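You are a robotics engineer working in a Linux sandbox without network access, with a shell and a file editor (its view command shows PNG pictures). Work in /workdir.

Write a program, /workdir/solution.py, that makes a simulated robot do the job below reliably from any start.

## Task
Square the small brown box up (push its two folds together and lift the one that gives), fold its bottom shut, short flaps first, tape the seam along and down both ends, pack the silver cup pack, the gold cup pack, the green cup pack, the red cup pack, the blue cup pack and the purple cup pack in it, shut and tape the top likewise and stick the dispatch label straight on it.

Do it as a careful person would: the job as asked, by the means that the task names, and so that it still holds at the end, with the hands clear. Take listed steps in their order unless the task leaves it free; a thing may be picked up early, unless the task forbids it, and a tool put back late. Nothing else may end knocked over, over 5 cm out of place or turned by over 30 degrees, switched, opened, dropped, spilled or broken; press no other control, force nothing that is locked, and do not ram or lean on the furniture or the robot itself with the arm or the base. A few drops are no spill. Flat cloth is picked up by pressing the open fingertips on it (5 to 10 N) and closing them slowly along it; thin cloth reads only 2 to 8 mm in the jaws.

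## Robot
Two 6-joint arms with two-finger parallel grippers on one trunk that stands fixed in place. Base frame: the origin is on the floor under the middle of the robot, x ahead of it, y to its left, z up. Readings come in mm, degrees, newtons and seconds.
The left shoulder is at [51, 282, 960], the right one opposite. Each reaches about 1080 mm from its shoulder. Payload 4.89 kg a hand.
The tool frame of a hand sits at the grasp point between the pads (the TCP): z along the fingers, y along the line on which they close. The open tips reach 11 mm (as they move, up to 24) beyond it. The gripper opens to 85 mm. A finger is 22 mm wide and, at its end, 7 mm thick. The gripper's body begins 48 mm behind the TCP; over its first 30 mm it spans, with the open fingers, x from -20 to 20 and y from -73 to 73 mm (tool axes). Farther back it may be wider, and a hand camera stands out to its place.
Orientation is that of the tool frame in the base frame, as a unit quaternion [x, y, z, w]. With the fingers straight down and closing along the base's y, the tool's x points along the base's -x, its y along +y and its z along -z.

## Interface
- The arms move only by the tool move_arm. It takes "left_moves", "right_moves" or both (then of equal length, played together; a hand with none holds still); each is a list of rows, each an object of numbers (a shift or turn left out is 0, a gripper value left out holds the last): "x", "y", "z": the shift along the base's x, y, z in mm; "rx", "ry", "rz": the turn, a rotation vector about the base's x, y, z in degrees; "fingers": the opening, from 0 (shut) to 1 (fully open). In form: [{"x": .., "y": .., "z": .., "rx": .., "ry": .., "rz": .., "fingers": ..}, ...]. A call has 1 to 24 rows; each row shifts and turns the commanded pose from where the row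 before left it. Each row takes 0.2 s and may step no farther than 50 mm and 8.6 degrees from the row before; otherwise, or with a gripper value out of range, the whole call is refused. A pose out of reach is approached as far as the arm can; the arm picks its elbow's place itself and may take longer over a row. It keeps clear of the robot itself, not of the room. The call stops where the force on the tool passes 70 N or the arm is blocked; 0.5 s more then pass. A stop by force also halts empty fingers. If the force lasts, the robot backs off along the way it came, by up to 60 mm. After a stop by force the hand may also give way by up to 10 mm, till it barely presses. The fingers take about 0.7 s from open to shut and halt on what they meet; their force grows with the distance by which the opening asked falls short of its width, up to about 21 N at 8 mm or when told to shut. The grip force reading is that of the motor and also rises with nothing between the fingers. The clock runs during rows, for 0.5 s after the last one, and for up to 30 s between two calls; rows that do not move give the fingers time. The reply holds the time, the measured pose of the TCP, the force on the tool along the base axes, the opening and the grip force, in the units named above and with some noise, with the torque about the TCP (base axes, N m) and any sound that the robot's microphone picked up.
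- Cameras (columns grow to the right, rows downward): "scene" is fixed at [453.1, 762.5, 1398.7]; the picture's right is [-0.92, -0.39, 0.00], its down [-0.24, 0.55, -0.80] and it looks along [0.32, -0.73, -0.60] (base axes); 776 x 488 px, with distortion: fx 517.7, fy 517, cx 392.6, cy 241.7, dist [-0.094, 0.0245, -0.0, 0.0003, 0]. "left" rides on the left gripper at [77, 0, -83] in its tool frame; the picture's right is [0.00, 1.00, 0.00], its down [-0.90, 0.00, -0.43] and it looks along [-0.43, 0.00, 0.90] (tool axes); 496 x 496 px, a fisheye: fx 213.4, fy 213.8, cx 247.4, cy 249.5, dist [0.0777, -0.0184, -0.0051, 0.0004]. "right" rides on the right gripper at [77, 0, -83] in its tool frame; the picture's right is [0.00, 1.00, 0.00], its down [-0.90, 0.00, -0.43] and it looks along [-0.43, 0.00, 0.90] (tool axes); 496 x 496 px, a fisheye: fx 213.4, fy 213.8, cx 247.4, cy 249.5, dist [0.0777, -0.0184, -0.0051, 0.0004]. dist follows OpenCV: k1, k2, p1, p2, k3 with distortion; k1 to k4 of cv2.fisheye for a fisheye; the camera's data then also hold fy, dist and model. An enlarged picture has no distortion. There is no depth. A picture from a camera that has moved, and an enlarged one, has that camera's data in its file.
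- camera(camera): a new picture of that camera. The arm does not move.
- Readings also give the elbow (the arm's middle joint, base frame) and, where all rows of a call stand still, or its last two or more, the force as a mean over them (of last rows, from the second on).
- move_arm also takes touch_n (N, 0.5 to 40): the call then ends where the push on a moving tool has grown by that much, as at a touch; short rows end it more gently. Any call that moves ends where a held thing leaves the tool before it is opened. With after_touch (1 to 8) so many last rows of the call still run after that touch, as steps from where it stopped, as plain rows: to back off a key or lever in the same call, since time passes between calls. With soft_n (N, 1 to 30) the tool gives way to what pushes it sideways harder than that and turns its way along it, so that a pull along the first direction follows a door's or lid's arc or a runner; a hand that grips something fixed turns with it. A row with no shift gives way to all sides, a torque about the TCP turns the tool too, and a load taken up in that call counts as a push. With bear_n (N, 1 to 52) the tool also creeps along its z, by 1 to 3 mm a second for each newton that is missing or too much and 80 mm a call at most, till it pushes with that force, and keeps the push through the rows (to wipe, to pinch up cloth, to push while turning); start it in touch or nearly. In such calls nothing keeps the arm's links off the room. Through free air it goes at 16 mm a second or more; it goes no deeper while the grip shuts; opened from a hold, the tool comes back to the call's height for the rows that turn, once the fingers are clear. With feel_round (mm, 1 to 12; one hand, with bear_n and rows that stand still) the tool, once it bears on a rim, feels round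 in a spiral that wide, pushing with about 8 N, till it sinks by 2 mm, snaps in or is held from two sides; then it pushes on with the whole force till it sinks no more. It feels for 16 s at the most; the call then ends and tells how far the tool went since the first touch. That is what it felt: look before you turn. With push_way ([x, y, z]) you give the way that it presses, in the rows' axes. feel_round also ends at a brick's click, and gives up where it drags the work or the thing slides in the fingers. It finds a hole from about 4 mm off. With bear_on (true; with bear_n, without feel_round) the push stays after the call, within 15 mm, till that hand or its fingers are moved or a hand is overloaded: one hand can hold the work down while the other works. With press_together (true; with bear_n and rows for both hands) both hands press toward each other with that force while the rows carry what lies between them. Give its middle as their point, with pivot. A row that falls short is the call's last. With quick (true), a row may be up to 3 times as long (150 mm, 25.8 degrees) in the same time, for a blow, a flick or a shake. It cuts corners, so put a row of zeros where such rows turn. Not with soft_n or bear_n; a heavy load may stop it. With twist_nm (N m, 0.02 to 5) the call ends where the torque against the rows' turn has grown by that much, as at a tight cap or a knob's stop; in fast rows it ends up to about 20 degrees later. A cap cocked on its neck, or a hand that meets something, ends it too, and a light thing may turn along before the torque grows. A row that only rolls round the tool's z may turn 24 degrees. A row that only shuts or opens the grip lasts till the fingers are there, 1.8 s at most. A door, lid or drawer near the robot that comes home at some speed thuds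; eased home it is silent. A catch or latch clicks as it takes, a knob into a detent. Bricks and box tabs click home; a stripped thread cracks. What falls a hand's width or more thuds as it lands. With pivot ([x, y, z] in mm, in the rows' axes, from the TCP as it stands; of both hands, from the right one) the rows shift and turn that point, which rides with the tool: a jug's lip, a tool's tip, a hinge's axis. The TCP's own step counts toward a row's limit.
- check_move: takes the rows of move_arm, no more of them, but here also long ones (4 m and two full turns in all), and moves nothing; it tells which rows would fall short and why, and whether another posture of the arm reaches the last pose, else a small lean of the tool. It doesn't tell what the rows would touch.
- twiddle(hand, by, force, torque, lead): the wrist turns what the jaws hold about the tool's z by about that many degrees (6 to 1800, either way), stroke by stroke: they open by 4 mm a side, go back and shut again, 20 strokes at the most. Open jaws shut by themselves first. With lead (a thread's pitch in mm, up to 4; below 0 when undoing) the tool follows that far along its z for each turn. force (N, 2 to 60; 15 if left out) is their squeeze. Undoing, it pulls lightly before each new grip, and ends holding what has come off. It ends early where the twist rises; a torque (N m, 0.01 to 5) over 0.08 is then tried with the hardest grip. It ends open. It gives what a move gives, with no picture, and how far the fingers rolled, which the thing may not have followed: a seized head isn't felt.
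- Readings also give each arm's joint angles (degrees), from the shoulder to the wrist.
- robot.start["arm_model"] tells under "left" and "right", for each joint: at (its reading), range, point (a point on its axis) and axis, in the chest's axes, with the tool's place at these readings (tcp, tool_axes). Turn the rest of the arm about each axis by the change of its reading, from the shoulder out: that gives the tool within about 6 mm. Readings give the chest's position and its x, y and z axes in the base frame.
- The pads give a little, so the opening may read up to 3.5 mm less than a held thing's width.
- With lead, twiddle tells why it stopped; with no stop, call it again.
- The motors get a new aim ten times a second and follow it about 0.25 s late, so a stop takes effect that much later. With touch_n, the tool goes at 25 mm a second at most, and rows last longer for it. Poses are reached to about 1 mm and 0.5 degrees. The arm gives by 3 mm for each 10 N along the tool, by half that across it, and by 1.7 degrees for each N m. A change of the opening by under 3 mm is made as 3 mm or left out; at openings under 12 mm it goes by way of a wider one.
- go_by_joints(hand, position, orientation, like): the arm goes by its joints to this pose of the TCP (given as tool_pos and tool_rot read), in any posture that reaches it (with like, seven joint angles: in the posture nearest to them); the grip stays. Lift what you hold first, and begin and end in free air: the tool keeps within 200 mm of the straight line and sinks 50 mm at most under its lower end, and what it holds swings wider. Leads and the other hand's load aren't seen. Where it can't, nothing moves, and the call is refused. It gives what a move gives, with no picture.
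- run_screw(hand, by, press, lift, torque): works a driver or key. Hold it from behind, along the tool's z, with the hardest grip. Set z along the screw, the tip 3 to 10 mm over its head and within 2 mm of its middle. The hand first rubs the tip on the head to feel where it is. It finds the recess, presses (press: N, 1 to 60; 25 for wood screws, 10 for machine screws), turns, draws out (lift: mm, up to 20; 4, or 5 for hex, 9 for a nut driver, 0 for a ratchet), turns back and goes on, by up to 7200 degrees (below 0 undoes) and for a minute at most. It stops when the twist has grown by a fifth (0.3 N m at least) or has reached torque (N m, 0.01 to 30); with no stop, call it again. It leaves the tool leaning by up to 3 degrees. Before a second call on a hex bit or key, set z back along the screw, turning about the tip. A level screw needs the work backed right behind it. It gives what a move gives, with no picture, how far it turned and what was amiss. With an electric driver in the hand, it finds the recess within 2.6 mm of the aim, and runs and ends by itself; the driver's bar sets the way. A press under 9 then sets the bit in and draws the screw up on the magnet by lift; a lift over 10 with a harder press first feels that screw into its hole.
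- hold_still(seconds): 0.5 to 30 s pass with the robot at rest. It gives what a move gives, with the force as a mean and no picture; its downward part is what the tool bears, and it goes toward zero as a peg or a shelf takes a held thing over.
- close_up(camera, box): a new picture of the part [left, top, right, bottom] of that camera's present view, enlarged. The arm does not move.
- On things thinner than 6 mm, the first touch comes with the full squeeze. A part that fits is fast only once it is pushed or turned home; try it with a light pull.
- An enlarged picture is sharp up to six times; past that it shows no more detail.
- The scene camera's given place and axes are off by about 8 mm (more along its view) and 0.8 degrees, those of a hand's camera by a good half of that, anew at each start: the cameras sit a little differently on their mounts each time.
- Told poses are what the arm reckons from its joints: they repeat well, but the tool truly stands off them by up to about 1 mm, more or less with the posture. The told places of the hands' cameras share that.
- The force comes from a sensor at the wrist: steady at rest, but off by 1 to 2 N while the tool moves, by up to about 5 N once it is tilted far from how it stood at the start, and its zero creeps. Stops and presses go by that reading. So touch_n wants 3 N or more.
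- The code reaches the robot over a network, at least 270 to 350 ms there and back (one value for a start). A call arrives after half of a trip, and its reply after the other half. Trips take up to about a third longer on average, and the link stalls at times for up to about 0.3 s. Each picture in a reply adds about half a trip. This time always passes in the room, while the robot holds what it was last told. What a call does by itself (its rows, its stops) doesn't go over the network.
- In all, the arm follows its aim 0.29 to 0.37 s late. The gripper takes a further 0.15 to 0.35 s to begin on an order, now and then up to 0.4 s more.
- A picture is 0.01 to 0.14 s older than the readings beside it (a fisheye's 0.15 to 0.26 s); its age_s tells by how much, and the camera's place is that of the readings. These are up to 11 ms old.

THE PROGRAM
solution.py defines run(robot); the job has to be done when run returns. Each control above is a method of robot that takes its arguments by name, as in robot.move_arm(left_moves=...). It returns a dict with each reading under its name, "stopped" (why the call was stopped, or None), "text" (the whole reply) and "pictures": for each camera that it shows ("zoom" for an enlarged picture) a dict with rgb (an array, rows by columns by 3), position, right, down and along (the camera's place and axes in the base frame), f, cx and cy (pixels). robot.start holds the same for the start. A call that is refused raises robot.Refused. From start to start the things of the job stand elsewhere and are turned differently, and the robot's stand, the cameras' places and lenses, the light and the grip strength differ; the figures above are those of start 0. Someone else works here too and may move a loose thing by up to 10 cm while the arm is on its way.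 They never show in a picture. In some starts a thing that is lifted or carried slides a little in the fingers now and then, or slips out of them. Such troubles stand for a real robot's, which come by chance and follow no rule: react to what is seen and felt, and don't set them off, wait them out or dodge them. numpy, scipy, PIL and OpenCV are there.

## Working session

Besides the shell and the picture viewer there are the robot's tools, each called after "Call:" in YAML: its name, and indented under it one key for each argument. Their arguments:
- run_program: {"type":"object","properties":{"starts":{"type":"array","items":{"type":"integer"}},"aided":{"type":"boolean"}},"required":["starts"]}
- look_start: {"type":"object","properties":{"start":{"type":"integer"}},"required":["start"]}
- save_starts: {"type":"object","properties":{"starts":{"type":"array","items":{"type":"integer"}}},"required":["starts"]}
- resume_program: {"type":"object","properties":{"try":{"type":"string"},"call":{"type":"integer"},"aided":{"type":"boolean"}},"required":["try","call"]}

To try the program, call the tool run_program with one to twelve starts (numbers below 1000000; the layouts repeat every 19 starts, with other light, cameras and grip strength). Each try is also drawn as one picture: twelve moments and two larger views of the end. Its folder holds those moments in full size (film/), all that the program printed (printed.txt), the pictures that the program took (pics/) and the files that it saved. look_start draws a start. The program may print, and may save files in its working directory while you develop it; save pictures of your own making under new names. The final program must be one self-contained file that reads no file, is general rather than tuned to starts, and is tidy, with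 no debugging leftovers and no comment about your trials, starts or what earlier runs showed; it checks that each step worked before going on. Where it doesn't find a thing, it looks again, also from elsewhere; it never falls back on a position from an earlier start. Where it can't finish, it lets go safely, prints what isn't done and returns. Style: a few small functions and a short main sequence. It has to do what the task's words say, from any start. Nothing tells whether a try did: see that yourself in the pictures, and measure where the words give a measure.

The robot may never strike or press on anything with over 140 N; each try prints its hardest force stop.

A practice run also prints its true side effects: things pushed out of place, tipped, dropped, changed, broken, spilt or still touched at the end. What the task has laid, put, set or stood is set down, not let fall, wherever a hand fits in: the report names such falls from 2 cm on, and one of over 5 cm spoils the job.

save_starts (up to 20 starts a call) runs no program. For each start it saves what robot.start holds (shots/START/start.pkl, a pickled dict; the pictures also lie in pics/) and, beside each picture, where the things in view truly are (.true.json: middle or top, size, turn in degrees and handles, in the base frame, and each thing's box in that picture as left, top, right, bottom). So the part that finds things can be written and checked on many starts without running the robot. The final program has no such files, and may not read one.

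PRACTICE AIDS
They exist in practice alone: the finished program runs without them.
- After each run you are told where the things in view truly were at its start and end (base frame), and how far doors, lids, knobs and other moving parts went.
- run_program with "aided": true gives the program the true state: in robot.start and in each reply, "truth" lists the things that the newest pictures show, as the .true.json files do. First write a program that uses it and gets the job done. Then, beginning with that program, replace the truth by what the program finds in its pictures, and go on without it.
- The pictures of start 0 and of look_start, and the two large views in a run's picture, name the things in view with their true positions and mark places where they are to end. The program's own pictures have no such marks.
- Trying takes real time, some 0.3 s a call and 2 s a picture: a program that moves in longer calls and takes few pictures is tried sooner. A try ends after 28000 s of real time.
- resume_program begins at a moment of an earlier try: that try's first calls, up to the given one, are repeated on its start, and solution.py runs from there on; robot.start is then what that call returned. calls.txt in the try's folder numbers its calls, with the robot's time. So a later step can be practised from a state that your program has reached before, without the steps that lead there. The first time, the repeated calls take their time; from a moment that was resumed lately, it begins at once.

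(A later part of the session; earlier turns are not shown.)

View /tmp/m.png

```bash
cd /workdir/dev && wc -l *.py | tail -30 && cat a_base.py
```

```text
   276 a_base.py
    69 b_aid.py
   244 b_eyes.py
    17 build.py
   141 c_find.py
   828 d_steps.py
    57 dry.py
    10 dry_gun.py
    40 dry_stray.py
    33 e_main.py
    15 ends.py
    11 exp.py
     4 insp.py
    39 kin.py
    15 lay.py
    23 mc.py
    29 mc2.py
    66 mock.py
    16 mont.py
    10 pic.py
    22 stocks.py
    10 strays.py
    25 sumry.py
    34 tv.py
    47 vis.py
  2081 total
"""Squares up a flat carton, tapes its bottom, packs six cup packs, tapes its top and labels it."""
import re
from contextlib import suppress
from functools import partial
from itertools import product

import cv2
import numpy as np
from scipy.optimize import least_squares
from scipy.spatial.transform import Rotation

# Lengths are in mm, angles in degrees. A pose is (TCP position, tool axes, finger opening).
TABLE, BOX_FLOOR = 740.0, 746.0
HALF_LONG, HALF_WIDE, WALL, FLAP, CARD = 130.0, 90.0, 101.0, 90.0, 3.6
CUP_WIDE, CUP_HIGH = 52.0, 68.0
HANDS = ("left", "right")
SHOULDER = {"left": np.array([60, 420, 960]), "right": np.array([60, -420, 960])}
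X, Y, UP = np.eye(3)


class Trouble(Exception):
    """A step did not work."""


def require(condition, what):
    if not condition:
        raise Trouble(what)


# ---------------------------------------------------------------- geometry

def vec(*values):
    return np.array(values, float)


def unit(v):
    return v / np.linalg.norm(v, axis=-1, keepdims=True)


def sin(angle):
    return np.sin(np.radians(angle))


def cos(angle):
    return np.cos(np.radians(angle))


def heading(azimuth):
    return vec(cos(azimuth), sin(azimuth), 0)


def turn(axis, angle):
    return Rotation.from_rotvec(unit(axis) * angle, degrees=True).as_matrix()


def axes(z, x):
    """The frame with this z and with its x as near to the given one as can be."""
    z = unit(z)
    x = unit(x - z * (x @ z))
    return np.column_stack([x, np.cross(z, x), z])


def hand(camera, toward=0, lean=0):
    """Fingers down, the camera at one azimuth, the wrist leaning toward another."""
    return turn(heading(toward + 90), lean) @ axes(-UP, heading(camera))


def to_shoulder(side, pose):
    """From the wrist to the point that the arm swings about."""
    return SHOULDER[side] - (pose[0] - 242 * pose[1][:, 2])


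def overreach(side, pose):
    return max(0.0, np.linalg.norm(to_shoulder(side, pose)) - 908)


def within_reach(side, pose):
    return shifted(pose, unit(to_shoulder(side, pose) * (1, 1, 0)) * overreach(side, pose))


def reaching(side, point, camera):
    """Fingers down, the wrist leaning toward the shoulder where the point is far from it."""
    upright = (point + 50 * UP, hand(camera))
    dx, dy, _ = to_shoulder(side, upright)
    return hand(camera, np.degrees(np.arctan2(dy, dx)), min(30, overreach(side, upright) / 3))


def facing(point, target, camera, opening=1.0):
    """The pose at the point with the fingers toward the target, which the hand's camera then sees well."""
    return point, axes(target - point, heading(camera)), opening


def finger_reach(opening):
    return 11 + 13 * np.sqrt(1 - opening ** 2)


def tip_at(point, R, opening, edge=0):
    """The pose with the fingertips at the point, or with their edge at tool x = edge."""
    return point - R @ vec(edge, 0, finger_reach(opening)), R, opening


def tip_on(point, normal, R, opening):
    """The pose whose fingertips just rest on a plane."""
    rise = 11 * abs(R[:, 0] @ normal) + (7 + 42.5 * opening) * abs(R[:, 1] @ normal)
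    return tip_at(point + normal * rise, R, opening)


def shifted(pose, by):
    return (pose[0] + by, *pose[1:])


def raised(pose, height):
    return shifted(pose, UP * height)


def at_height(pose, z):
    return raised(pose, z - pose[0][2])


def withdrawn(pose, distance):
    return shifted(pose, -pose[1][:, 2] * distance)


def opened(pose, opening):
    return pose[0], pose[1], opening


class Place:
    """A level frame: u along its yaw, n to the left of that, z up."""

    def __init__(self, x, y, z, yaw):
        self.origin, self.yaw = vec(x, y, z), yaw
        self.R = turn(UP, yaw)
        self.u, self.n = self.R[:, 0], self.R[:, 1]

    def at(self, u=0, n=0, z=0):
        return self.origin + self.R @ vec(u, n, z)

    def hand(self, camera, toward=0, lean=0):
        return hand(self.yaw + camera, self.yaw + toward, lean)

    def toward(self, other, share):
        return Place(*(self.origin + share * (other.origin - self.origin)), self.yaw + share * (other.yaw - self.yaw))

    def near(self, other, distance, angle):
        return np.linalg.norm((self.origin - other.origin)[:2]) < distance and abs(self.yaw - other.yaw) < angle

    def discs(self, spots):
        """From (u, n, radius) to (x, y, radius)."""
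        return np.array([(*self.at(u, n)[:2], radius) for u, n, radius in spots])

    def outside(self, half_u, half_n, points):
        """How far the points lie outside a rectangle round this place; below zero within it."""
        out = abs((points[..., :2] - self.origin[:2]) @ self.R[:2, :2]) - (half_u, half_n)
        return np.linalg.norm(np.maximum(out, 0), axis=-1) + np.minimum(out.max(-1), 0)

    def gap(self, half_u, half_n, discs):
        """The room between that rectangle and the nearest of the discs."""
        return (self.outside(half_u, half_n, discs) - discs[:, 2]).min()


# ---------------------------------------------------------------- motion

WORK_AREA = vec(705, 170, 860)
HOME = {"left": facing(vec(600, 400, 1100), WORK_AREA, 165), "right": facing(vec(570, -90, 1100), WORK_AREA, 200)}


class Arms:
    """Moves the two hands through lists of poses, keeps the latest readings and takes pictures."""

    def __init__(self, robot):
        self.robot, self.reply = robot, robot.start
        self.aim = {h: self.pose(h) for h in HANDS}
        self.heard, self.holds = [], dict.fromkeys(HANDS, False)
        self.mount = {h: np.zeros(6) for h in HANDS}
        self.cast = {h: np.zeros(2) for h in HANDS}

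    def read(self, side, name):
        return np.array(self.reply[f"{side}_{name}"], float)

    def pose(self, side):
        return (self.read(side, "tool_pos"), Rotation.from_quat(self.read(side, "tool_rot")).as_matrix(),
                float(np.clip(self.width(side) / 85, 0, 1)))

    def width(self, side):
        return float(self.read(side, "gripper_width"))

    def force(self, side):
        return self.read(side, "contact_force")

    def rest(self, seconds=0.5):
        self.reply = self.robot.hold_still(seconds=seconds)

    def views(self, *sides):
        """Pictures from hands at rest in free air, whose aim is set right at the same time."""
        self.rest()
        self.aim.update({h: opened(self.pose(h), self.aim[h][2]) for h in sides})
        return [View(self.robot.camera(camera=h)["pictures"][h], h, self.mount[h], self.cast[h]) for h in sides]

    def grip(self, opening, *sides):
        """The robot halts the fingers where a thing shifts between them; they are then told again."""
        self.holds.update({h: opening < self.aim[h][2] for h in sides})
        self.aim.update({h: opened(self.aim[h], opening) for h in sides})
        for _ in range(6):
            self.reply = self.robot.move_arm(**{f"{h}_moves": [{"fingers": float(opening)}] for h in sides})
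            if not self.reply["stopped"]:
                break
            self._after_stop({})

    def _after_stop(self, moving):
        """A stop takes the aims of both hands back to where they are, so a resting hand that pressed is sent on again."""
        pressed = {h: [aim] for h, aim in self.aim.items() if h not in moving and np.linalg.norm(aim[0] - self.pose(h)[0]) > 3}
        self.aim = {h: opened(self.pose(h), moving.get(h, aim)[2]) for h, aim in self.aim.items()}
        if pressed:
            self.move(step=5, **pressed)

    def _steps(self, ways, step, swing):
        """Cuts the ways into poses that lie one row apart."""
        last, steps = {h: self.aim[h] for h in ways}, []
        for i in range(max(map(len, ways.values()))):
            goal = {h: way[min(i, len(way) - 1)] for h, way in ways.items()}
            shift = {h: goal[h][0] - last[h][0] for h in ways}
            spin = {h: Rotation.from_matrix(goal[h][1] @ last[h][1].T).as_rotvec() for h in ways}
            size = max(max(np.linalg.norm(shift[h]) / step, np.degrees(np.linalg.norm(spin[h])) / swing) for h in ways)
            for s in np.linspace(0, 1, max(1, int(np.ceil(size - 1e-6))) + 1)[1:]:
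                steps.append({h: (last[h][0] + s * shift[h], Rotation.from_rotvec(s * spin[h]).as_matrix() @ last[h][1],
                                  goal[h][2]) for h in ways})
            last = goal
        return steps

    def _rows(self, side, poses):
        rows = []
        for a, b in zip([self.aim[side]] + poses, poses):
            change = np.r_[b[0] - a[0], Rotation.from_matrix(b[1] @ a[1].T).as_rotvec(degrees=True)]
            rows.append(dict(zip(("x", "y", "z", "rx", "ry", "rz"), map(float, change)), fingers=float(b[2])))
        return rows

    def move(self, step=40, swing=8, touch=None, lost=None, **ways):
        """Follows the ways (left=[pose, ...], right=[...]) and tells whether that ended early.

        It does at a touch (N), and where the robot reports that its load is gone and lost() confirms that."""
        options = {"touch_n": touch} if touch else {}
        steps = self._steps(ways, step, swing)
        while steps:
            batch = steps[:int(np.ceil(len(steps) / np.ceil(len(steps) / 24)))]
            rows = {f"{h}_moves": self._rows(h, [s[h] for s in batch]) for h in ways}
            self.reply = self.robot.move_arm(**rows, **options)
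            self.heard += re.findall(r"\w+", self.reply["text"].partition("heard:")[2].partition("\n")[0])
            why = self.reply["stopped"]
            require("out of reach" not in self.reply["text"], "a pose is out of reach")
            if not why:
                self.aim.update(batch[-1])
                steps = steps[len(batch):]
                continue
            self._after_stop(batch[0])
            if "as much as was asked" in why:
                return True
            require("left the tool" in why, why)
            if lost and lost():
                return True
            done = int(why.split("row")[1].split()[0].strip(":"))
            rest = steps[min(done, len(batch)) - 1:]
            steps = self._steps({h: [s[h] for s in rest] for h in ways}, step * 1.1 if step < 40 else step, swing)
        return False

    def both(self, *pairs, sides=HANDS, **how):
        """Like move, through poses that are given as {"left": pose, "right": pose}."""
        return self.move(**{h: [pair[h] for pair in pairs] for h in sides}, **how)

    def rise(self, height, *sides):
        self.move(**{h: [raised(self.aim[h], height)] for h in sides})

    def home(self, *sides, back=0):
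        """Straight up, then to where the hands overlook the work."""
        over = {h: within_reach(h, at_height(self.aim[h], max(1040, self.aim[h][0][2]))) for h in sides}
        self.move(**{h: [over[h], shifted(HOME[h], vec(-back, 0, back))] for h in sides})
```

```bash
cd /workdir/dev && cat d_steps.py
```

```text
# ---------------------------------------------------------------- squaring the box

UPSIDE_DOWN, UPRIGHT = TABLE + FLAP + WALL + 1, TABLE + WALL + 2


def slide_route(flat, things):
    """The way for the flat box to where both hands reach its folds, clear of the other things."""
    def room(place):
        return min(25, place.gap(222, 143, things))

    def crowding(route):
        return sum((25 - room(a.toward(b, s))) ** 2 for a, b in zip(route, route[1:]) for s in np.linspace(0, 1, 8))

    goal = max((Place(715, y, TABLE, 90) for y in range(130, 291, 5)),
               key=lambda g: min(room(g), Place(*g.at(23), 90).gap(273, 35, things)) - abs(g.origin[1] - 200) / 50)
    return min(([flat, Place(*flat.at(aside), flat.yaw), goal] for aside in (0, 15, 30, -15)), key=crowding)


def on_flat_box(flat, height):
    poses = {}
    for side, u, camera in (("left", 120, 0), ("right", -120, 180)):
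        point = flat.at(u, 0, height)
        poses[side] = tip_on(point, UP, reaching(side, point, flat.yaw + camera), 0.5)
    return poses


def slide_flat_box(arms, bench):
    """Presses on the flat box with both hands and slides it till it lies well for squaring."""
    for _ in range(5):
        flat = find_flat_box(arms)
        truth(arms, "box")  # dev
        route = slide_route(flat, bench.things())
        if flat.near(route[-1], 10, 3):
            return flat
        arms.both(on_flat_box(flat, 170), on_flat_box(flat, 70))
        still = locate(arms.views(*HANDS), [FLAT_BOX], "brown", flat, (30, 30), 5, 0.35)
        if still and still.near(flat, 8, 2):
            log("   route", *[vec(*p.origin[:2], p.yaw) for p in route], round(route[-1].gap(222, 143, bench.things())))  # dev
            arms.both(on_flat_box(flat, 20))
            arms.both(on_flat_box(flat, 0), step=6)
            note(arms, "pressed")  # dev
            arms.both(*[on_flat_box(place, 0) for place in route[1:]], step=8, swing=2)
            arms.both(on_flat_box(route[-1], 60), step=20)
        arms.home(*HANDS)
    raise Trouble("the flat box does not slide")


def squaring_poses(flat, angle):
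    """The left hand backs the left fold, the right one lifts the right fold till the short walls stand at the angle."""
    squeeze = np.interp(angle, [8, 32], [1, 0])
    drift = -110 * np.interp(angle, [30, 120], [0, 1])
    lean = np.interp(angle, [45, 118], [0, 44])
    height = 2 + 22 * sin(lean)
    overhang = max(0, height - CARD) * np.tan(np.radians(max(0, angle - 90)))
    left = flat.at(220 - 9 * squeeze + CARD * sin(angle) + overhang + drift, 0, height)
    right = flat.at(-218 + 8 * squeeze + 180 * (1 - cos(angle)) - CARD * sin(angle) + 8 * min(0, cos(angle)) + drift,
                    0, max(2, 180 * sin(angle) - 4.3))
    return {"left": tip_at(left, flat.hand(0, 0, lean), 0.5, -11),
            "right": tip_at(right, flat.hand(180, 180, np.interp(angle, [70, 118], [0, 15])), 0.5, -11)}


def lift_fold(arms, flat):
    """Pushes the folds together and lifts the right one, well past square, so that the box stays open."""
    def beside(distance, height=2):
        return {h: tip_at(flat.at(s * distance, 0, height), flat.hand(90 - 90 * s), 0.5) for h, s in zip(HANDS, (1, -1))}

    arms.both(beside(237, 170), beside(237, 30))
    arms.both(beside(237), step=12)
    arms.both(beside(221.5), step=2)
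    arms.rest()
    note(arms, "squeezed")  # dev
    arms.both(*[squaring_poses(flat, a) for a in (4, 6, 8, 12, 16, 20, 24, 28, 32)], step=4, swing=4)
    arms.both(*[squaring_poses(flat, a) for a in (*range(36, 91, 6), 97, 104, 111, 118)], step=8, swing=4)
    arms.rest(4)
    note(arms, "over")  # dev
    arms.move(step=12, right=[tip_at(flat.at(-325.5 + 180 * (1 - cos(a)) - CARD * sin(a), 0, 180 * sin(a) - 4.3),
                                     flat.hand(180), 0.5, -11) for a in range(105, 44, -10)])
    arms.move(left=[shifted(arms.aim["left"], 20 * flat.u + 100 * UP)],
              right=[shifted(arms.aim["right"], -15 * flat.u + 70 * UP)])
    return Place(*flat.at(-17.5), flat.yaw)


def square_up(arms, bench):
    for _ in range(3):
        bench.box, bench.wall_angle = find_box(arms, lying_shape, lift_fold(arms, slide_flat_box(arms, bench)), 55)
        if bench.box and bench.wall_angle > 30:
            return
    raise Trouble("the box does not open")


def flap_grips(rim, R, wall_angle=90, out=0, opening=0.0):
    """Both hands on the short bottom flaps of a box that lies along y, and is then turned by R about its rim's middle."""
    across = vec(0, -cos(wall_angle), sin(wall_angle))
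    grips = {}
    for side, sign, dip in (("left", 1, 28), ("right", -1, 12)):
        tool = axes(X * cos(dip) - across * sin(dip), -across)
        point = vec(-78, sign * (HALF_LONG + CARD / 2), 0) + 15 * across - out * tool[:, 2]
        grips[side] = rim + R @ point, R @ tool, opening
    return grips


def tip_up(arms, lying, wall_angle, goal):
    """Takes the lying box by its short bottom flaps, works its corners square and stands it bottom up at the goal."""
    def on_table(angle, lift=0, **how):
        rim = vec(-47, -HALF_WIDE * cos(angle), CARD + HALF_WIDE * sin(angle) + lift)
        return flap_grips(lying.origin + R0 @ rim, R0, angle, **how)

    def tipped(pitch, angle=90, lift=10):
        rim = start + (goal.origin - start) * pitch / 90
        rim[2] = TABLE + 93.6 * cos(pitch) + 188 * sin(pitch) + lift
        yaw = np.interp(pitch, [0, 30, 90], [lying.yaw, 90, goal.yaw])
        return flap_grips(rim, turn(UP, yaw - 90) @ turn(Y, pitch), angle)

    R0 = turn(UP, lying.yaw - 90)
    start = lying.origin - 47 * R0[:, 0]
    before = on_table(wall_angle, out=70, opening=0.6)
    arms.both({h: (vec(*before[h][0][:2], 980), hand(180), 0.6) for h in HANDS}, before)
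    arms.both(on_table(wall_angle, opening=0.6), step=15)
    arms.grip(0, *HANDS)
    note(arms, "flaps gripped")  # dev
    arms.both(*[on_table(a, 2) for a in np.linspace(wall_angle, 90, 4)[1:]], step=10)
    arms.both(*[tipped(p) for p in (0, 10, 20, 30)], step=20, swing=5)
    arms.both(*[tipped(30, a) for a in (105, 120, 135, 142)], step=10)
    arms.rest(3)
    note(arms, "worked")  # dev
    arms.both(*[tipped(30, a) for a in (135, 120, 105, 90)], step=10)
    arms.both(*[tipped(p) for p in range(40, 91, 10)], step=20, swing=5)
    arms.both(tipped(90, lift=0.5), step=3)
    note(arms, "stood")  # dev
    arms.grip(0.5, *HANDS)
    arms.both({h: (arms.aim[h][0] + 55 * UP, goal.hand(90), 0.5) for h in HANDS})


def set_by_flaps(arms, box, goal, way):
    """Takes the open box by two upright flaps (the left hand's at the azimuth way), sets it at the goal and finds it."""
    def grips(share, lift, opening):
        at = box.toward(goal, share)
        out = heading(at.yaw + way) * ((HALF_LONG if way == 0 else HALF_WIDE) + CARD / 2)
        return {h: (at.at(z=75 + lift) + s * out, at.hand(way + 90), opening) for h, s in zip(HANDS, (1, -1))}

    arms.both(grips(0, 55, 0.6))
    arms.both(grips(0, 0, 0.6), step=15)
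    arms.grip(0, *HANDS)
    note(arms, "regripped")  # dev
    arms.both(*[grips(s, 4, 0) for s in np.linspace(0, 1, 7)], step=12, swing=5)
    arms.both(grips(1, 0, 0), step=3)
    arms.grip(0.5, *HANDS)
    arms.both(grips(1, 50, 0.5))
    return find_standing_box(arms, goal, FLAP, "the box does not stand open where it was set")


def stand_up(arms, bench):
    bench.look_at_cups(arms)
    goal = bench.room_for_box(705, 160, UPSIDE_DOWN, 70, 30)
    tip_up(arms, bench.box, bench.wall_angle, goal)
    box = find_standing_box(arms, goal, FLAP, "the box does not stand")
    bench.box = set_by_flaps(arms, box, bench.room_for_box(705, 150, UPSIDE_DOWN, 36, 18), 0)


# ---------------------------------------------------------------- folding the flaps

def on_flap(box, way, angle, R, opening, along=0, off=-2, lever=None):
    """Fingertips on the flap of the wall at azimuth way, folded by the angle. The lever shortens as it folds."""
    out = heading(box.yaw + way)
    normal = out * cos(angle) + UP * sin(angle)
    hinge = box.at(0, along, -4) + out * HALF_LONG if way in (0, 180) else box.at(along) + out * HALF_WIDE
    lever = lever or np.interp(angle, [0, 60, 90, 160], [78, 56, 52, 45])
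    return tip_on(hinge + lever * (UP * cos(angle) - out * sin(angle)) + normal * (CARD + off), normal, R, opening)


def short_flaps(box, angle, off=-2):
    return {"left": on_flap(box, 0, angle, box.hand(0, 180, np.interp(angle, [0, 60], [10, 3])), 0.4, off=off),
            "right": on_flap(box, 180, angle, box.hand(180, 180, np.interp(angle, [100, 150], [20, 5])), 0.4, off=off)}


def long_flaps(box, angle, off=-2):
    return {"left": on_flap(box, 90, angle, box.hand(90, 90, 30), 0.4, -25, off),
            "right": on_flap(box, -90, angle, box.hand(-90, -145, 18), 0.3, -20, off)}


def crease_short_flaps(arms, box, seconds, sides=HANDS):
    """Folds them on, far into the box, so that they spring back to level."""
    arms.both(*[short_flaps(box, a) for a in (120, 135, 150, 160)], step=8, sides=sides)
    arms.rest(seconds)
    note(arms, "creased")  # dev
    arms.both(*[short_flaps(box, a) for a in (145, 130, 110, 90, 70)], step=15, sides=sides)
    arms.rise(95, *sides)


def fold_long_flaps(arms, box, *sides):
    """Tells whether they went down; a short flap that has sprung up stops them."""
    outside = long_flaps(box, 0, 20)
    arms.both({h: raised(outside[h], 50) for h in sides}, outside, sides=sides)
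    if arms.both(*[long_flaps(box, a) for a in (0, 15, 30)], step=5, touch=15, sides=sides):
        arms.both(outside, step=10, sides=sides)
        arms.rise(60, *sides)
        return False
    arms.both(*[long_flaps(box, a) for a in (45, 60, 75, 90)], long_flaps(box, 90, -10), step=7, sides=sides)
    arms.rest(2)
    note(arms, "long flaps down")  # dev
    return True


def hold_seam(arms, box):
    """Changes to one finger of the right hand on each long flap, and finds the box shut."""
    def over(height, way=-135):
        return tip_at(box.at(38, 0, CARD + height), box.hand(way, way, 35), 1.0, 11)

    arms.both({h: raised(pose, 90) for h, pose in long_flaps(box, 90).items()}, step=15)
    arms.home("left")
    arms.move(right=[over(100), over(62)])
    arms.move(right=[over(28), over(6, -119)], step=8, swing=4)
    arms.move(right=[over(-10, -119)], step=3)
    note(arms, "seam held")  # dev
    return find_standing_box(arms, box, CARD, "the flaps do not lie shut", ["left"])


def fold_bottom(arms, bench):
    for seconds in (5, 12):
        box = bench.box
        outside = short_flaps(box, 0, 15)
        arms.both({h: raised(outside[h], 55) for h in HANDS}, outside)
        arms.both(*[short_flaps(box, a) for a in range(0, 106, 15)], step=8)
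        crease_short_flaps(arms, box, seconds)
        if fold_long_flaps(arms, box, *HANDS):
            bench.box = hold_seam(arms, box)
            return
        bench.box = find_standing_box(arms, box, FLAP, "the box has given way")
    raise Trouble("the short flaps do not stay down")


def fold_top(arms, bench):
    """The goods keep the near short flap from being creased, so the right hand holds it till a long flap covers it."""
    def flaps(angle, off=-2):
        R = box.hand(180, 180, np.interp(angle, [0, 100], [20, 50]))
        near = on_flap(box, 180, angle, R, 0.0, np.interp(angle, [0, 90], [0, -40]), off,
                       np.interp(angle, [0, 60, 100], [78, 52, 34]))
        return {**short_flaps(box, angle, off), "right": near}

    box = find_standing_box(arms, bench.box, FLAP, "the packed box does not stand open")
    box = set_by_flaps(arms, box, Place(705, 150, UPRIGHT, 36), 90)
    outside = flaps(0, 15)
    arms.both({h: raised(outside[h], 55) for h in HANDS}, outside)
    arms.both(*[flaps(a) for a in range(0, 106, 15)], step=8)
    arms.move(right=[flaps(105, -8)["right"]], step=3)
    crease_short_flaps(arms, box, 5, ["left"])
    require(fold_long_flaps(arms, box, "left"), "a short flap is in the way of the long ones")
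    arms.move(right=[withdrawn(arms.aim["right"], 40), withdrawn(arms.aim["right"], 130)], step=20)
    require(fold_long_flaps(arms, box, "right"), "a short flap is in the way of the long ones")
    bench.box = hold_seam(arms, box)


# ---------------------------------------------------------------- taping

LEG = 40
ROLLER, ROLL_RIM = vec(237, -34, 0), vec(143, 78, -24)
GRASP = (vec(50, 0, 3), axes(vec(cos(60), 0, -sin(60)), -X))
ON_ROLL = turn(Y, -21.6) @ turn(X, -90)
TOP_GRASP = (vec(50, 0, -1), ON_ROLL.T @ hand(180))


def gun_hand(origin, G, held=GRASP, opening=0.0):
    """The hand's pose for the gun with its handle's middle at origin and with axes G."""
    return origin + G @ held[0], G @ held[1], opening


def roller_at(box, held, u, z, slope, n=0):
    """The hand's pose for the gun upright over the seam, its handle rising by slope from the way it goes."""
    G = axes(box.n, -(box.u * cos(slope) + UP * sin(slope)))
    return gun_hand(box.at(u, n, z) - G @ ROLLER, G, held)


def gun_tipped(gun, held, angle, lift=0):
    """The hand's pose for the gun tipped up on the rim of its roll. Lifted level, it would swing down in the jaws."""
    G = turn(UP, np.interp(angle, [0, 72], [gun.yaw, 15])) @ turn(heading(-15), -angle)
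    return gun_hand(gun.at(*ROLL_RIM[:2], max(0, 5 - 0.7 * angle) - 29 + lift) - G @ ROLL_RIM, G, held)


def slipped(slide, swing, aside=0, twist=0, rise=0):
    return GRASP[0] + vec(slide, aside, rise), turn(Y, swing) @ turn(UP, twist) @ GRASP[1]


def handle_seat(arms, before=np.zeros(5)):
    """How the left hand sits on the handle as its camera sees it (see slipped); NaN where that is far from before."""
    def model(view, seat):
        held = slipped(*seat)
        return [view.local(position + (HANDLE - held[0]) @ held[1] @ R.T)]

    views, (position, R, _) = arms.views("left"), arms.pose("left")
    seat, share = fit(views, model, np.nan_to_num(before), (2, 5, 2, 2, 1), "red", (60, 40, 30, 20, 12, 6, 3, 3))
    log("   seat", seat, round(share, 2), "grip", arms.reply["left_grip_force"], "true", true_seat(arms))  # dev
    return seat if share > 0.33 else seat * np.nan


def grasp_gun(arms):
    """Finds the gun, sees from close by that it still lies there, and grips its handle."""
    for _ in range(4):
        gun = find_gun(arms)
        grasp = gun_hand(gun.origin, gun.R, opening=1.0)
        arms.move(left=[raised(grasp, 110), raised(grasp, 70)])
        close = locate(arms.views("left"), [HANDLE, HUB], "red", gun, (30, 30), 10)
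        truth(arms, "gun")  # dev
        if close and close.near(gun, 10, 4):
            grasp = gun_hand(close.origin, close.R, opening=1.0)
            arms.move(left=[raised(grasp, 25), grasp], step=12)
            arms.grip(0, "left")
            if abs(arms.width("left") - 22) < 4:
                return close
            arms.grip(1, "left")
        arms.rise(120, "left")
    raise Trouble("the tape gun is not to be gripped")


def feel(arms, free, guess, force, give):
< truncated lines 317-537 >
...eld:
        arms.grip(opening, "right")
    return held


def carry_cup(arms, poses, step):
    """Tells whether the pack is still in the hand; if not, the fingers open."""
    opening = arms.aim["right"][2]
    lost = arms.move(right=[opened(pose, opening) for pose in poses], step=step, lost=lambda: not holds_cup(arms))
    if lost:
        arms.grip(opening + 13 / 85, "right")
    return not lost


def set_down(arms, pose):
    """Feels for the floor, as the pack may have slid down in the fingers, and opens them as the pose says."""
    arms.move(right=[opened(raised(pose, -6), arms.aim["right"][2])], step=3, touch=4)
    note(arms, "set %.0f" % (arms.aim["right"][0] - pose[0])[2], ["right"])  # dev
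    arms.grip(pose[2], "right")
    arms.rest()


def grasp_cup(arms, foot, way):
    """Goes down to the pack in stages, seeing that it is still there, and grips it. Tells whether it was."""
    for height in (110, 50):
        arms.move(right=[within_reach("right", raised(cup_grasp(foot, *way), height))])
        expected, (shown, foot) = foot, rim_shown(arms.views("right")[0], foot, 10)
        log("   close", foot, round(shown, 2), true_off(arms, foot))  # dev
        if shown < 0.5:
            return False
    arms.move(right=[cup_grasp((foot + expected) / 2, *way)], step=12)
    log("   way", way)  # dev
    return squeeze_cup(arms, CUP_WIDE)


def low_way(bench, grasp, way, camera):
    """As low as the other things allow to a spot beside the box, where the hand turns to the camera's azimuth."""
    def poses(u, aside, height):
        start, end = grasp[0] + (height - CUP_GRIP) * UP, bench.box.at(u, -aside, TABLE - UPRIGHT + height)
        return ([within_reach("right", cup_grasp(foot, *way, grasp[2])) for foot in np.linspace(start, end, 9)]
                + [cup_grasp(end, azimuth, way[1], grasp[2]) for azimuth in np.linspace(way[0], camera, 4)[1:]])

    def merit(spot):
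        feet = np.array([pose[0] - CUP_GRIP * UP for pose in poses(*spot)])
        room = min(10, bench.room(feet).min() - CUP_WIDE / 2, *[hand_room(bench, pose, 0) for pose in poses(*spot)])
        return room - spot[2] / 15 - np.linalg.norm(np.subtract(spot[:2], (60, 150))) / 30

    best = max(product(range(-30, 91, 30), (155, 185, 215, 245), (20, 100)), key=merit)
    log("   low way", best, round(merit(best), 1))  # dev
    return [poses(*best)[i] for i in (0, 8, 9, 10, 11)]


def stow_cup(arms, route, place):
    """Carries the gripped pack along the route and into the box, and sets it down. Tells whether it stands there."""
    high = [raised(route[-1], 100), over_flaps(route[-1]), over_flaps(place), raised(place, 110), raised(place, 33)]
    high = [within_reach("right", pose) for pose in high]
    if not (carry_cup(arms, route[:1], 12) and carry_cup(arms, route[1:], 20) and carry_cup(arms, high, 45)):
        return False
    set_down(arms, place)
    arms.move(right=[raised(place, 50)], step=25)
    stands, _ = rim_shown(arms.views("right")[0], place[0] - CUP_GRIP * UP, 8)
    log("   stands", round(stands, 2), true_sag(arms))  # dev
    return stands > 0.55


def slot_pose(bench, u, n, camera, lean):
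    """The hand's pose at the slot, moved a little if something is in the way there, and the room that it then has."""
    def pose(du, dn):
        return cup_grasp(bench.box.at(u + du, n + dn, BOX_FLOOR - UPRIGHT), bench.box.yaw + camera, lean, (CUP_WIDE + 7) / 85)

    def room(shift):
        return min(0, bench.room(pose(*shift)[0], True) - CUP_WIDE / 2 - 2, hand_room(bench, pose(*shift), 0) + 4)

    best = max(product(range(-21, min(22, 16 - u), 3), range(-15, 16, 3)), key=lambda shift: room(shift) - np.hypot(*shift) / 9)
    return pose(*best), room(best)


def pack_cup(arms, bench, colour):
    """Packs it into the first slot that has room and that the hand reaches. Tells whether that worked."""
    def choice(u, n, camera, lean):
        way = free_way(bench, foot, camera, lean)
        place, room = slot_pose(bench, u, n, camera, way[1])
        return (room < -2, overreach("right", at_height(place, OVER_FLAPS)) > 33), way, place, camera

    foot = bench.cups.pop(colour)
    (crowded, _), way, place, camera = min((choice(*slot) for slot in SLOTS), key=lambda c: c[0])
    require(not crowded, "a fallen cup pack leaves no room in the box")
    log("   slot", (place[0] - bench.box.origin) @ bench.box.R, camera)  # dev
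    packed = grasp_cup(arms, foot, way) and stow_cup(arms, low_way(bench, arms.aim["right"], way, camera), place)
    arms.move(right=[within_reach("right", raised(arms.aim["right"], 40)), over_flaps(arms.aim["right"]), BESIDE_BOX])
    if packed:
        bench.packed[colour] = place[0] - CUP_GRIP * UP
    return packed


def look_down_on(arms, point):
    arms.move(right=[within_reach("right", (vec(point[0], point[1] - 77, OVER_FLAPS - 20), hand(95), 0.9))])
    return arms.views("right")


def find_strays(arms, bench, guesses, count):
    """Looks down on the likeliest of the guesses, till so many of them have proved to be packs."""
    for _ in range(count + 4):
        if guesses and len(bench.strays) < count:
            guess = max(guesses, key=lambda s: s.score)
            found = locate_strays(look_down_on(arms, guess.origin), bench, guess.origin, (25, 25))
            stray = max(found, key=lambda s: s.score)
            log("   stray", guess.origin, round(guess.score, 2), "->", stray.origin, stray.yaw, stray.lies, round(stray.score, 2))  # dev
            truth(arms, "cup pack")  # dev
            if stray.score > 0.66 and (bench.in_box(stray.origin) or stray_way(bench, stray)):
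                bench.strays.append(stray)
            guesses = [other for other in guesses if not other.near(guess, 45, 360)]
    bench.strays.sort(key=lambda s: not bench.in_box(s.origin))


def take_stock(arms, bench):
    """Sees which packs stand in their slots and on the table, and where the others have got to."""
    bench.box = find_standing_box(arms, bench.box, FLAP, "the box does not stand open", ["right"])
    inside = look_down_on(arms, bench.box.origin)
    bench.packed = {colour: foot for colour, foot in bench.packed.items() if rim_shown(inside[0], foot, 10)[0] > 0.6}
    bench.cups, bench.strays, missing = {}, [], [colour for colour in CUP_TINTS if colour not in bench.packed]
    if missing:
        beside = list(look_from(arms, "right", CUP_LOOKS))
        bench.cups = locate_cups(beside, missing)
        arms.move(right=[BESIDE_BOX])
    log("   stock", list(bench.packed), list(bench.cups)); truth(arms, "cup pack")  # dev
    if len(bench.cups) < len(missing):
        guesses = (locate_strays(inside, bench, bench.box.origin, (110, 70))
                   + locate_strays(beside, bench, vec(790, -125, TABLE), (200, 195)))
        find_strays(arms, bench, guesses, len(missing) - len(bench.cups))
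    arms.move(right=[BESIDE_BOX])


def stray_grasp(middle, camera, lean, roll, width):
    return middle + 4 * UP, hand(camera, camera, lean) @ turn(X, roll), min(1, (width + 14) / 85)


def way_down(bench, grasp):
    """From over the flaps to just over the grasp; into the box, upright through its middle."""
    entry = within_reach("right", raised(grasp, 110))
    if bench.in_box(grasp[0]):
        entry = bench.box.at(z=50), axes(-UP, grasp[1][:, 0]), grasp[2]
    return [over_flaps(entry), entry, raised(grasp, 55)]


def stray_way(bench, stray):
    """The values for stray_grasp that leave the hand most room, if any do. A pack that lies may be taken by its ends."""
    def room(way):
        return hand_room(bench, stray_grasp(stray.origin, *way), 55)

    ways = []
    for angle, lean in product(range(0, 360, 90 if stray.lies else 15), range(-25, 26, 5)):
        by_ends = stray.lies and angle % 180
        rolls = (0,) if not stray.lies else (-8, 0, 8) if by_ends else range(-15, 16, 5)
        ways += [((stray.yaw + angle - 75) % 360 + 75, lean, roll, CUP_HIGH if by_ends else CUP_WIDE) for roll in rolls]
    best = max((way for way in ways if way[0] <= 350), key=lambda way: room(way) - (abs(way[1]) + abs(way[2]) + way[3]) / 10)
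    log("   stray way", best, round(room(best), 1))  # dev
    return best if room(best) > -9 else None


def lodged(bench, stray):
    """Whether a pack is clearly seen in the near part of the box, where it may stay, and the hand cannot get at it."""
    near = bench.in_box(stray.origin) and (stray.origin - bench.box.origin) @ bench.box.u < 15
    return near and stray.score > 0.78 and not stray_way(bench, stray)


def clear_stray(arms, bench, stray):
    """Puts it on a free part of the table; one that lies, with its rim toward RIM_WAY. Gives it there, or None."""
    def merit(goal):
        room = hand_room(bench, stray_grasp(goal.origin, camera, *way[1:])) + min(50, bench.room(goal.origin))
        return room - np.linalg.norm(goal.origin[:2] - (740, -170)) / 10

    way = stray_way(bench, stray)
    require(way, "the hand has no room at a fallen cup pack")
    grasp = stray_grasp(stray.origin, *way)
    camera = (way[0] - stray.yaw + RIM_WAY - 75) % 360 + 75 if stray.lies else 180
    spots = product(range(660, 841, 20), range(-260, -79, 20))
    goal = max((Stray(x, y, TABLE, RIM_WAY, stray.lies) for x, y in spots), key=merit)
    there = stray_grasp(goal.origin, camera, *way[1:])
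    halfway = at_height(stray_grasp(goal.origin, (way[0] + camera) / 2, 0, 0, way[3]), OVER_FLAPS - 50)
    down = way_down(bench, grasp)
    arms.move(right=down[:2])
    require(not arms.move(right=down[2:], step=5, swing=3, touch=10), "the way to a fallen cup pack is barred")
    arms.move(right=[grasp], step=5, touch=8)
    if squeeze_cup(arms, way[3]) and carry_cup(arms, [*down[::-1], halfway, raised(there, 100), raised(there, 25)], 25):
        set_down(arms, there)
        arms.move(right=[withdrawn(arms.aim["right"], 70)], step=20)
        return goal
    arms.move(right=[raised(arms.aim["right"], 55), over_flaps(arms.aim["right"])], step=25)


def tip_stray(arms, stray):
    """Turns the pack by a quarter, so that one with its rim toward RIM_WAY comes to stand."""
    def leaning(middle, lean):
        return middle, hand(RIM_WAY - 180, RIM_WAY, lean), 0.9

    grasp, after = leaning(stray.origin, 55), Stray(*stray.origin[:2], TABLE, 0, not stray.lies)
    arms.move(right=[at_height(arms.aim["right"], TABLE + 160), (stray.origin + 130 * UP, hand(200), 0.9),
                     leaning(stray.origin + 130 * UP, 0), raised(grasp, 80), raised(grasp, 45)])
    arms.move(right=[grasp], step=5, touch=8)
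    if squeeze_cup(arms, CUP_WIDE) and carry_cup(arms, [leaning(stray.origin + 30 * UP, lean) for lean in (55, -35)], 12):
        set_down(arms, leaning(after.origin, -35))
    arms.move(right=[withdrawn(arms.aim["right"], 70)], step=20)


def pack(arms, bench):
    """Packs that have fallen are taken out of the box at once, and stood up when the others are out of the way."""
    arms.move(left=[GUN_LOOKS[0]], right=[BESIDE_BOX])
    loose = []
    for _ in range(24):
        if loose and (bench.in_box(loose[0].origin) or not bench.cups):
            stray = clear_stray(arms, bench, loose[0])
            if stray and not bench.cups:
                tip_stray(arms, stray)
        elif bench.cups and pack_cup(arms, bench, min(bench.cups, key=list(CUP_TINTS).index)) and bench.cups:
            continue
        take_stock(arms, bench)
        loose = [stray for stray in bench.strays if not lodged(bench, stray)]
        if not (loose or bench.cups):
            break
    require(len(bench.packed) + len(bench.strays) - len(loose) == len(CUP_TINTS), "a cup pack is missing from the box")


# ---------------------------------------------------------------- labelling

def pinch(place, skew, u, z, pitch, opening=0.0):
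    """The fingers one above the other, their tips at (u, z), pointing along u but for the skew, and down by the pitch."""
    R = turn(place.n, pitch) @ axes(heading(place.yaw + skew), heading(place.yaw + skew - 90))
    return tip_at(place.at(u - 8 * sin(skew), 0, z), R, opening)


def take_label(arms):
    """By the end that stands out from the feeder, aslant where the arm does not reach it straight. Gives the skew."""
    label = find_label(arms)
    truth(arms, "label")  # dev
    skew = next((s for s in (0, 10, 20) if np.linalg.norm(to_shoulder("right", pinch(label, s, -40, 4, 28))) < 805), 30)
    at = partial(pinch, label, skew)
    arms.move(right=[at(-120, 130, 35, 0.35), at(-80, 20, 28, 0.35)])
    arms.move(right=[at(-40, 2, 28, 0.35)], step=8)
    arms.grip(0, "right")
    note(arms, "label pinched %d" % skew, ["right"])  # dev
    arms.move(right=[at(-40, 12, 28), at(-45, 30, 28)], step=4)
    arms.move(right=[at(-100, 90, 28), at(-150, 160, 25)], step=15)
    return skew


def lay_label(arms, spot, at):
    """Lowers the drooping label till its far end sticks, and presses it on from end to end.

    Its glue clings to the right hand's finger too, so the left hand holds it down while that lets go."""
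    def dab(u, z):
        return tip_at(spot.at(u, 0, z), spot.hand(0), 0.6)

    def press(*us):
        for u in us:
            arms.move(left=[at_height(arms.aim["left"], dab(u, 13)[0][2])], step=12)
            arms.move(left=[dab(u, 13), dab(u, -7)], step=6)
            arms.rest()
            note(arms, "dab")  # dev

    arms.move(right=[at(-25, 70, 20)], step=8)
    arms.move(right=[at(-27, 55, 20), at(-35, 39, 26), at(-39, 25, 32), at(-40, 18, 36)], step=3)
    arms.move(left=[shifted(dab(40, 115), 90 * spot.n), dab(40, 65), dab(40, 25)])
    press(42, 18)
    arms.move(right=[at(-36, 24, 36)], step=3)
    arms.grip(0.18, "right")
    for u in (-42, -50, -60): arms.move(right=[at(u, 24 + (-36 - u) * 0.23, 36, 0.18)], step=3); note(arms, "pull")  # dev
    arms.move(right=[at(-75, 33, 36, 0.18)], step=3)
    note(arms, "pull")  # dev
    arms.move(right=[at(-150, 65, 30, 0.18)], step=20)
    press(-6, -28, -48)
    arms.home("right")
    arms.rise(120, "left")


def label_box(arms, bench):
    spot = Place(*bench.box.at(0, 40), bench.box.yaw)
    overlook = facing(spot.at(20, 130, 190), spot.origin, spot.yaw + 110)
    for _ in range(3):
        at = partial(pinch, spot, take_label(arms))
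        arms.move(right=[at(-25, 105, 20)], left=[overlook], step=25, swing=5)
        view = arms.views("left")[0]
        hanging = view.pixels(view.local(level_grid(spot.at(5, 20, 83), (10, 10), 2)))
        log("   hanging", np.median(view.sample(view.channel("brown"), hanging))); truth(arms, "label")  # dev
        if np.median(view.sample(view.channel("brown"), hanging)) < -0.1:
            lay_label(arms, spot, at)
            break
    arms.move(left=[overlook])
    stuck = locate(arms.views("left"), [LABEL], "white", Place(*spot.at(z=5), spot.yaw), (40, 40), 20)
    truth(arms, "label")  # dev
    box = find_standing_box(arms, bench.box, CARD, "the box is not shut")
    require(stuck and stuck.near(Place(*box.at(0, 40), box.yaw), 25, 5), "the label is not straight on the box")
```

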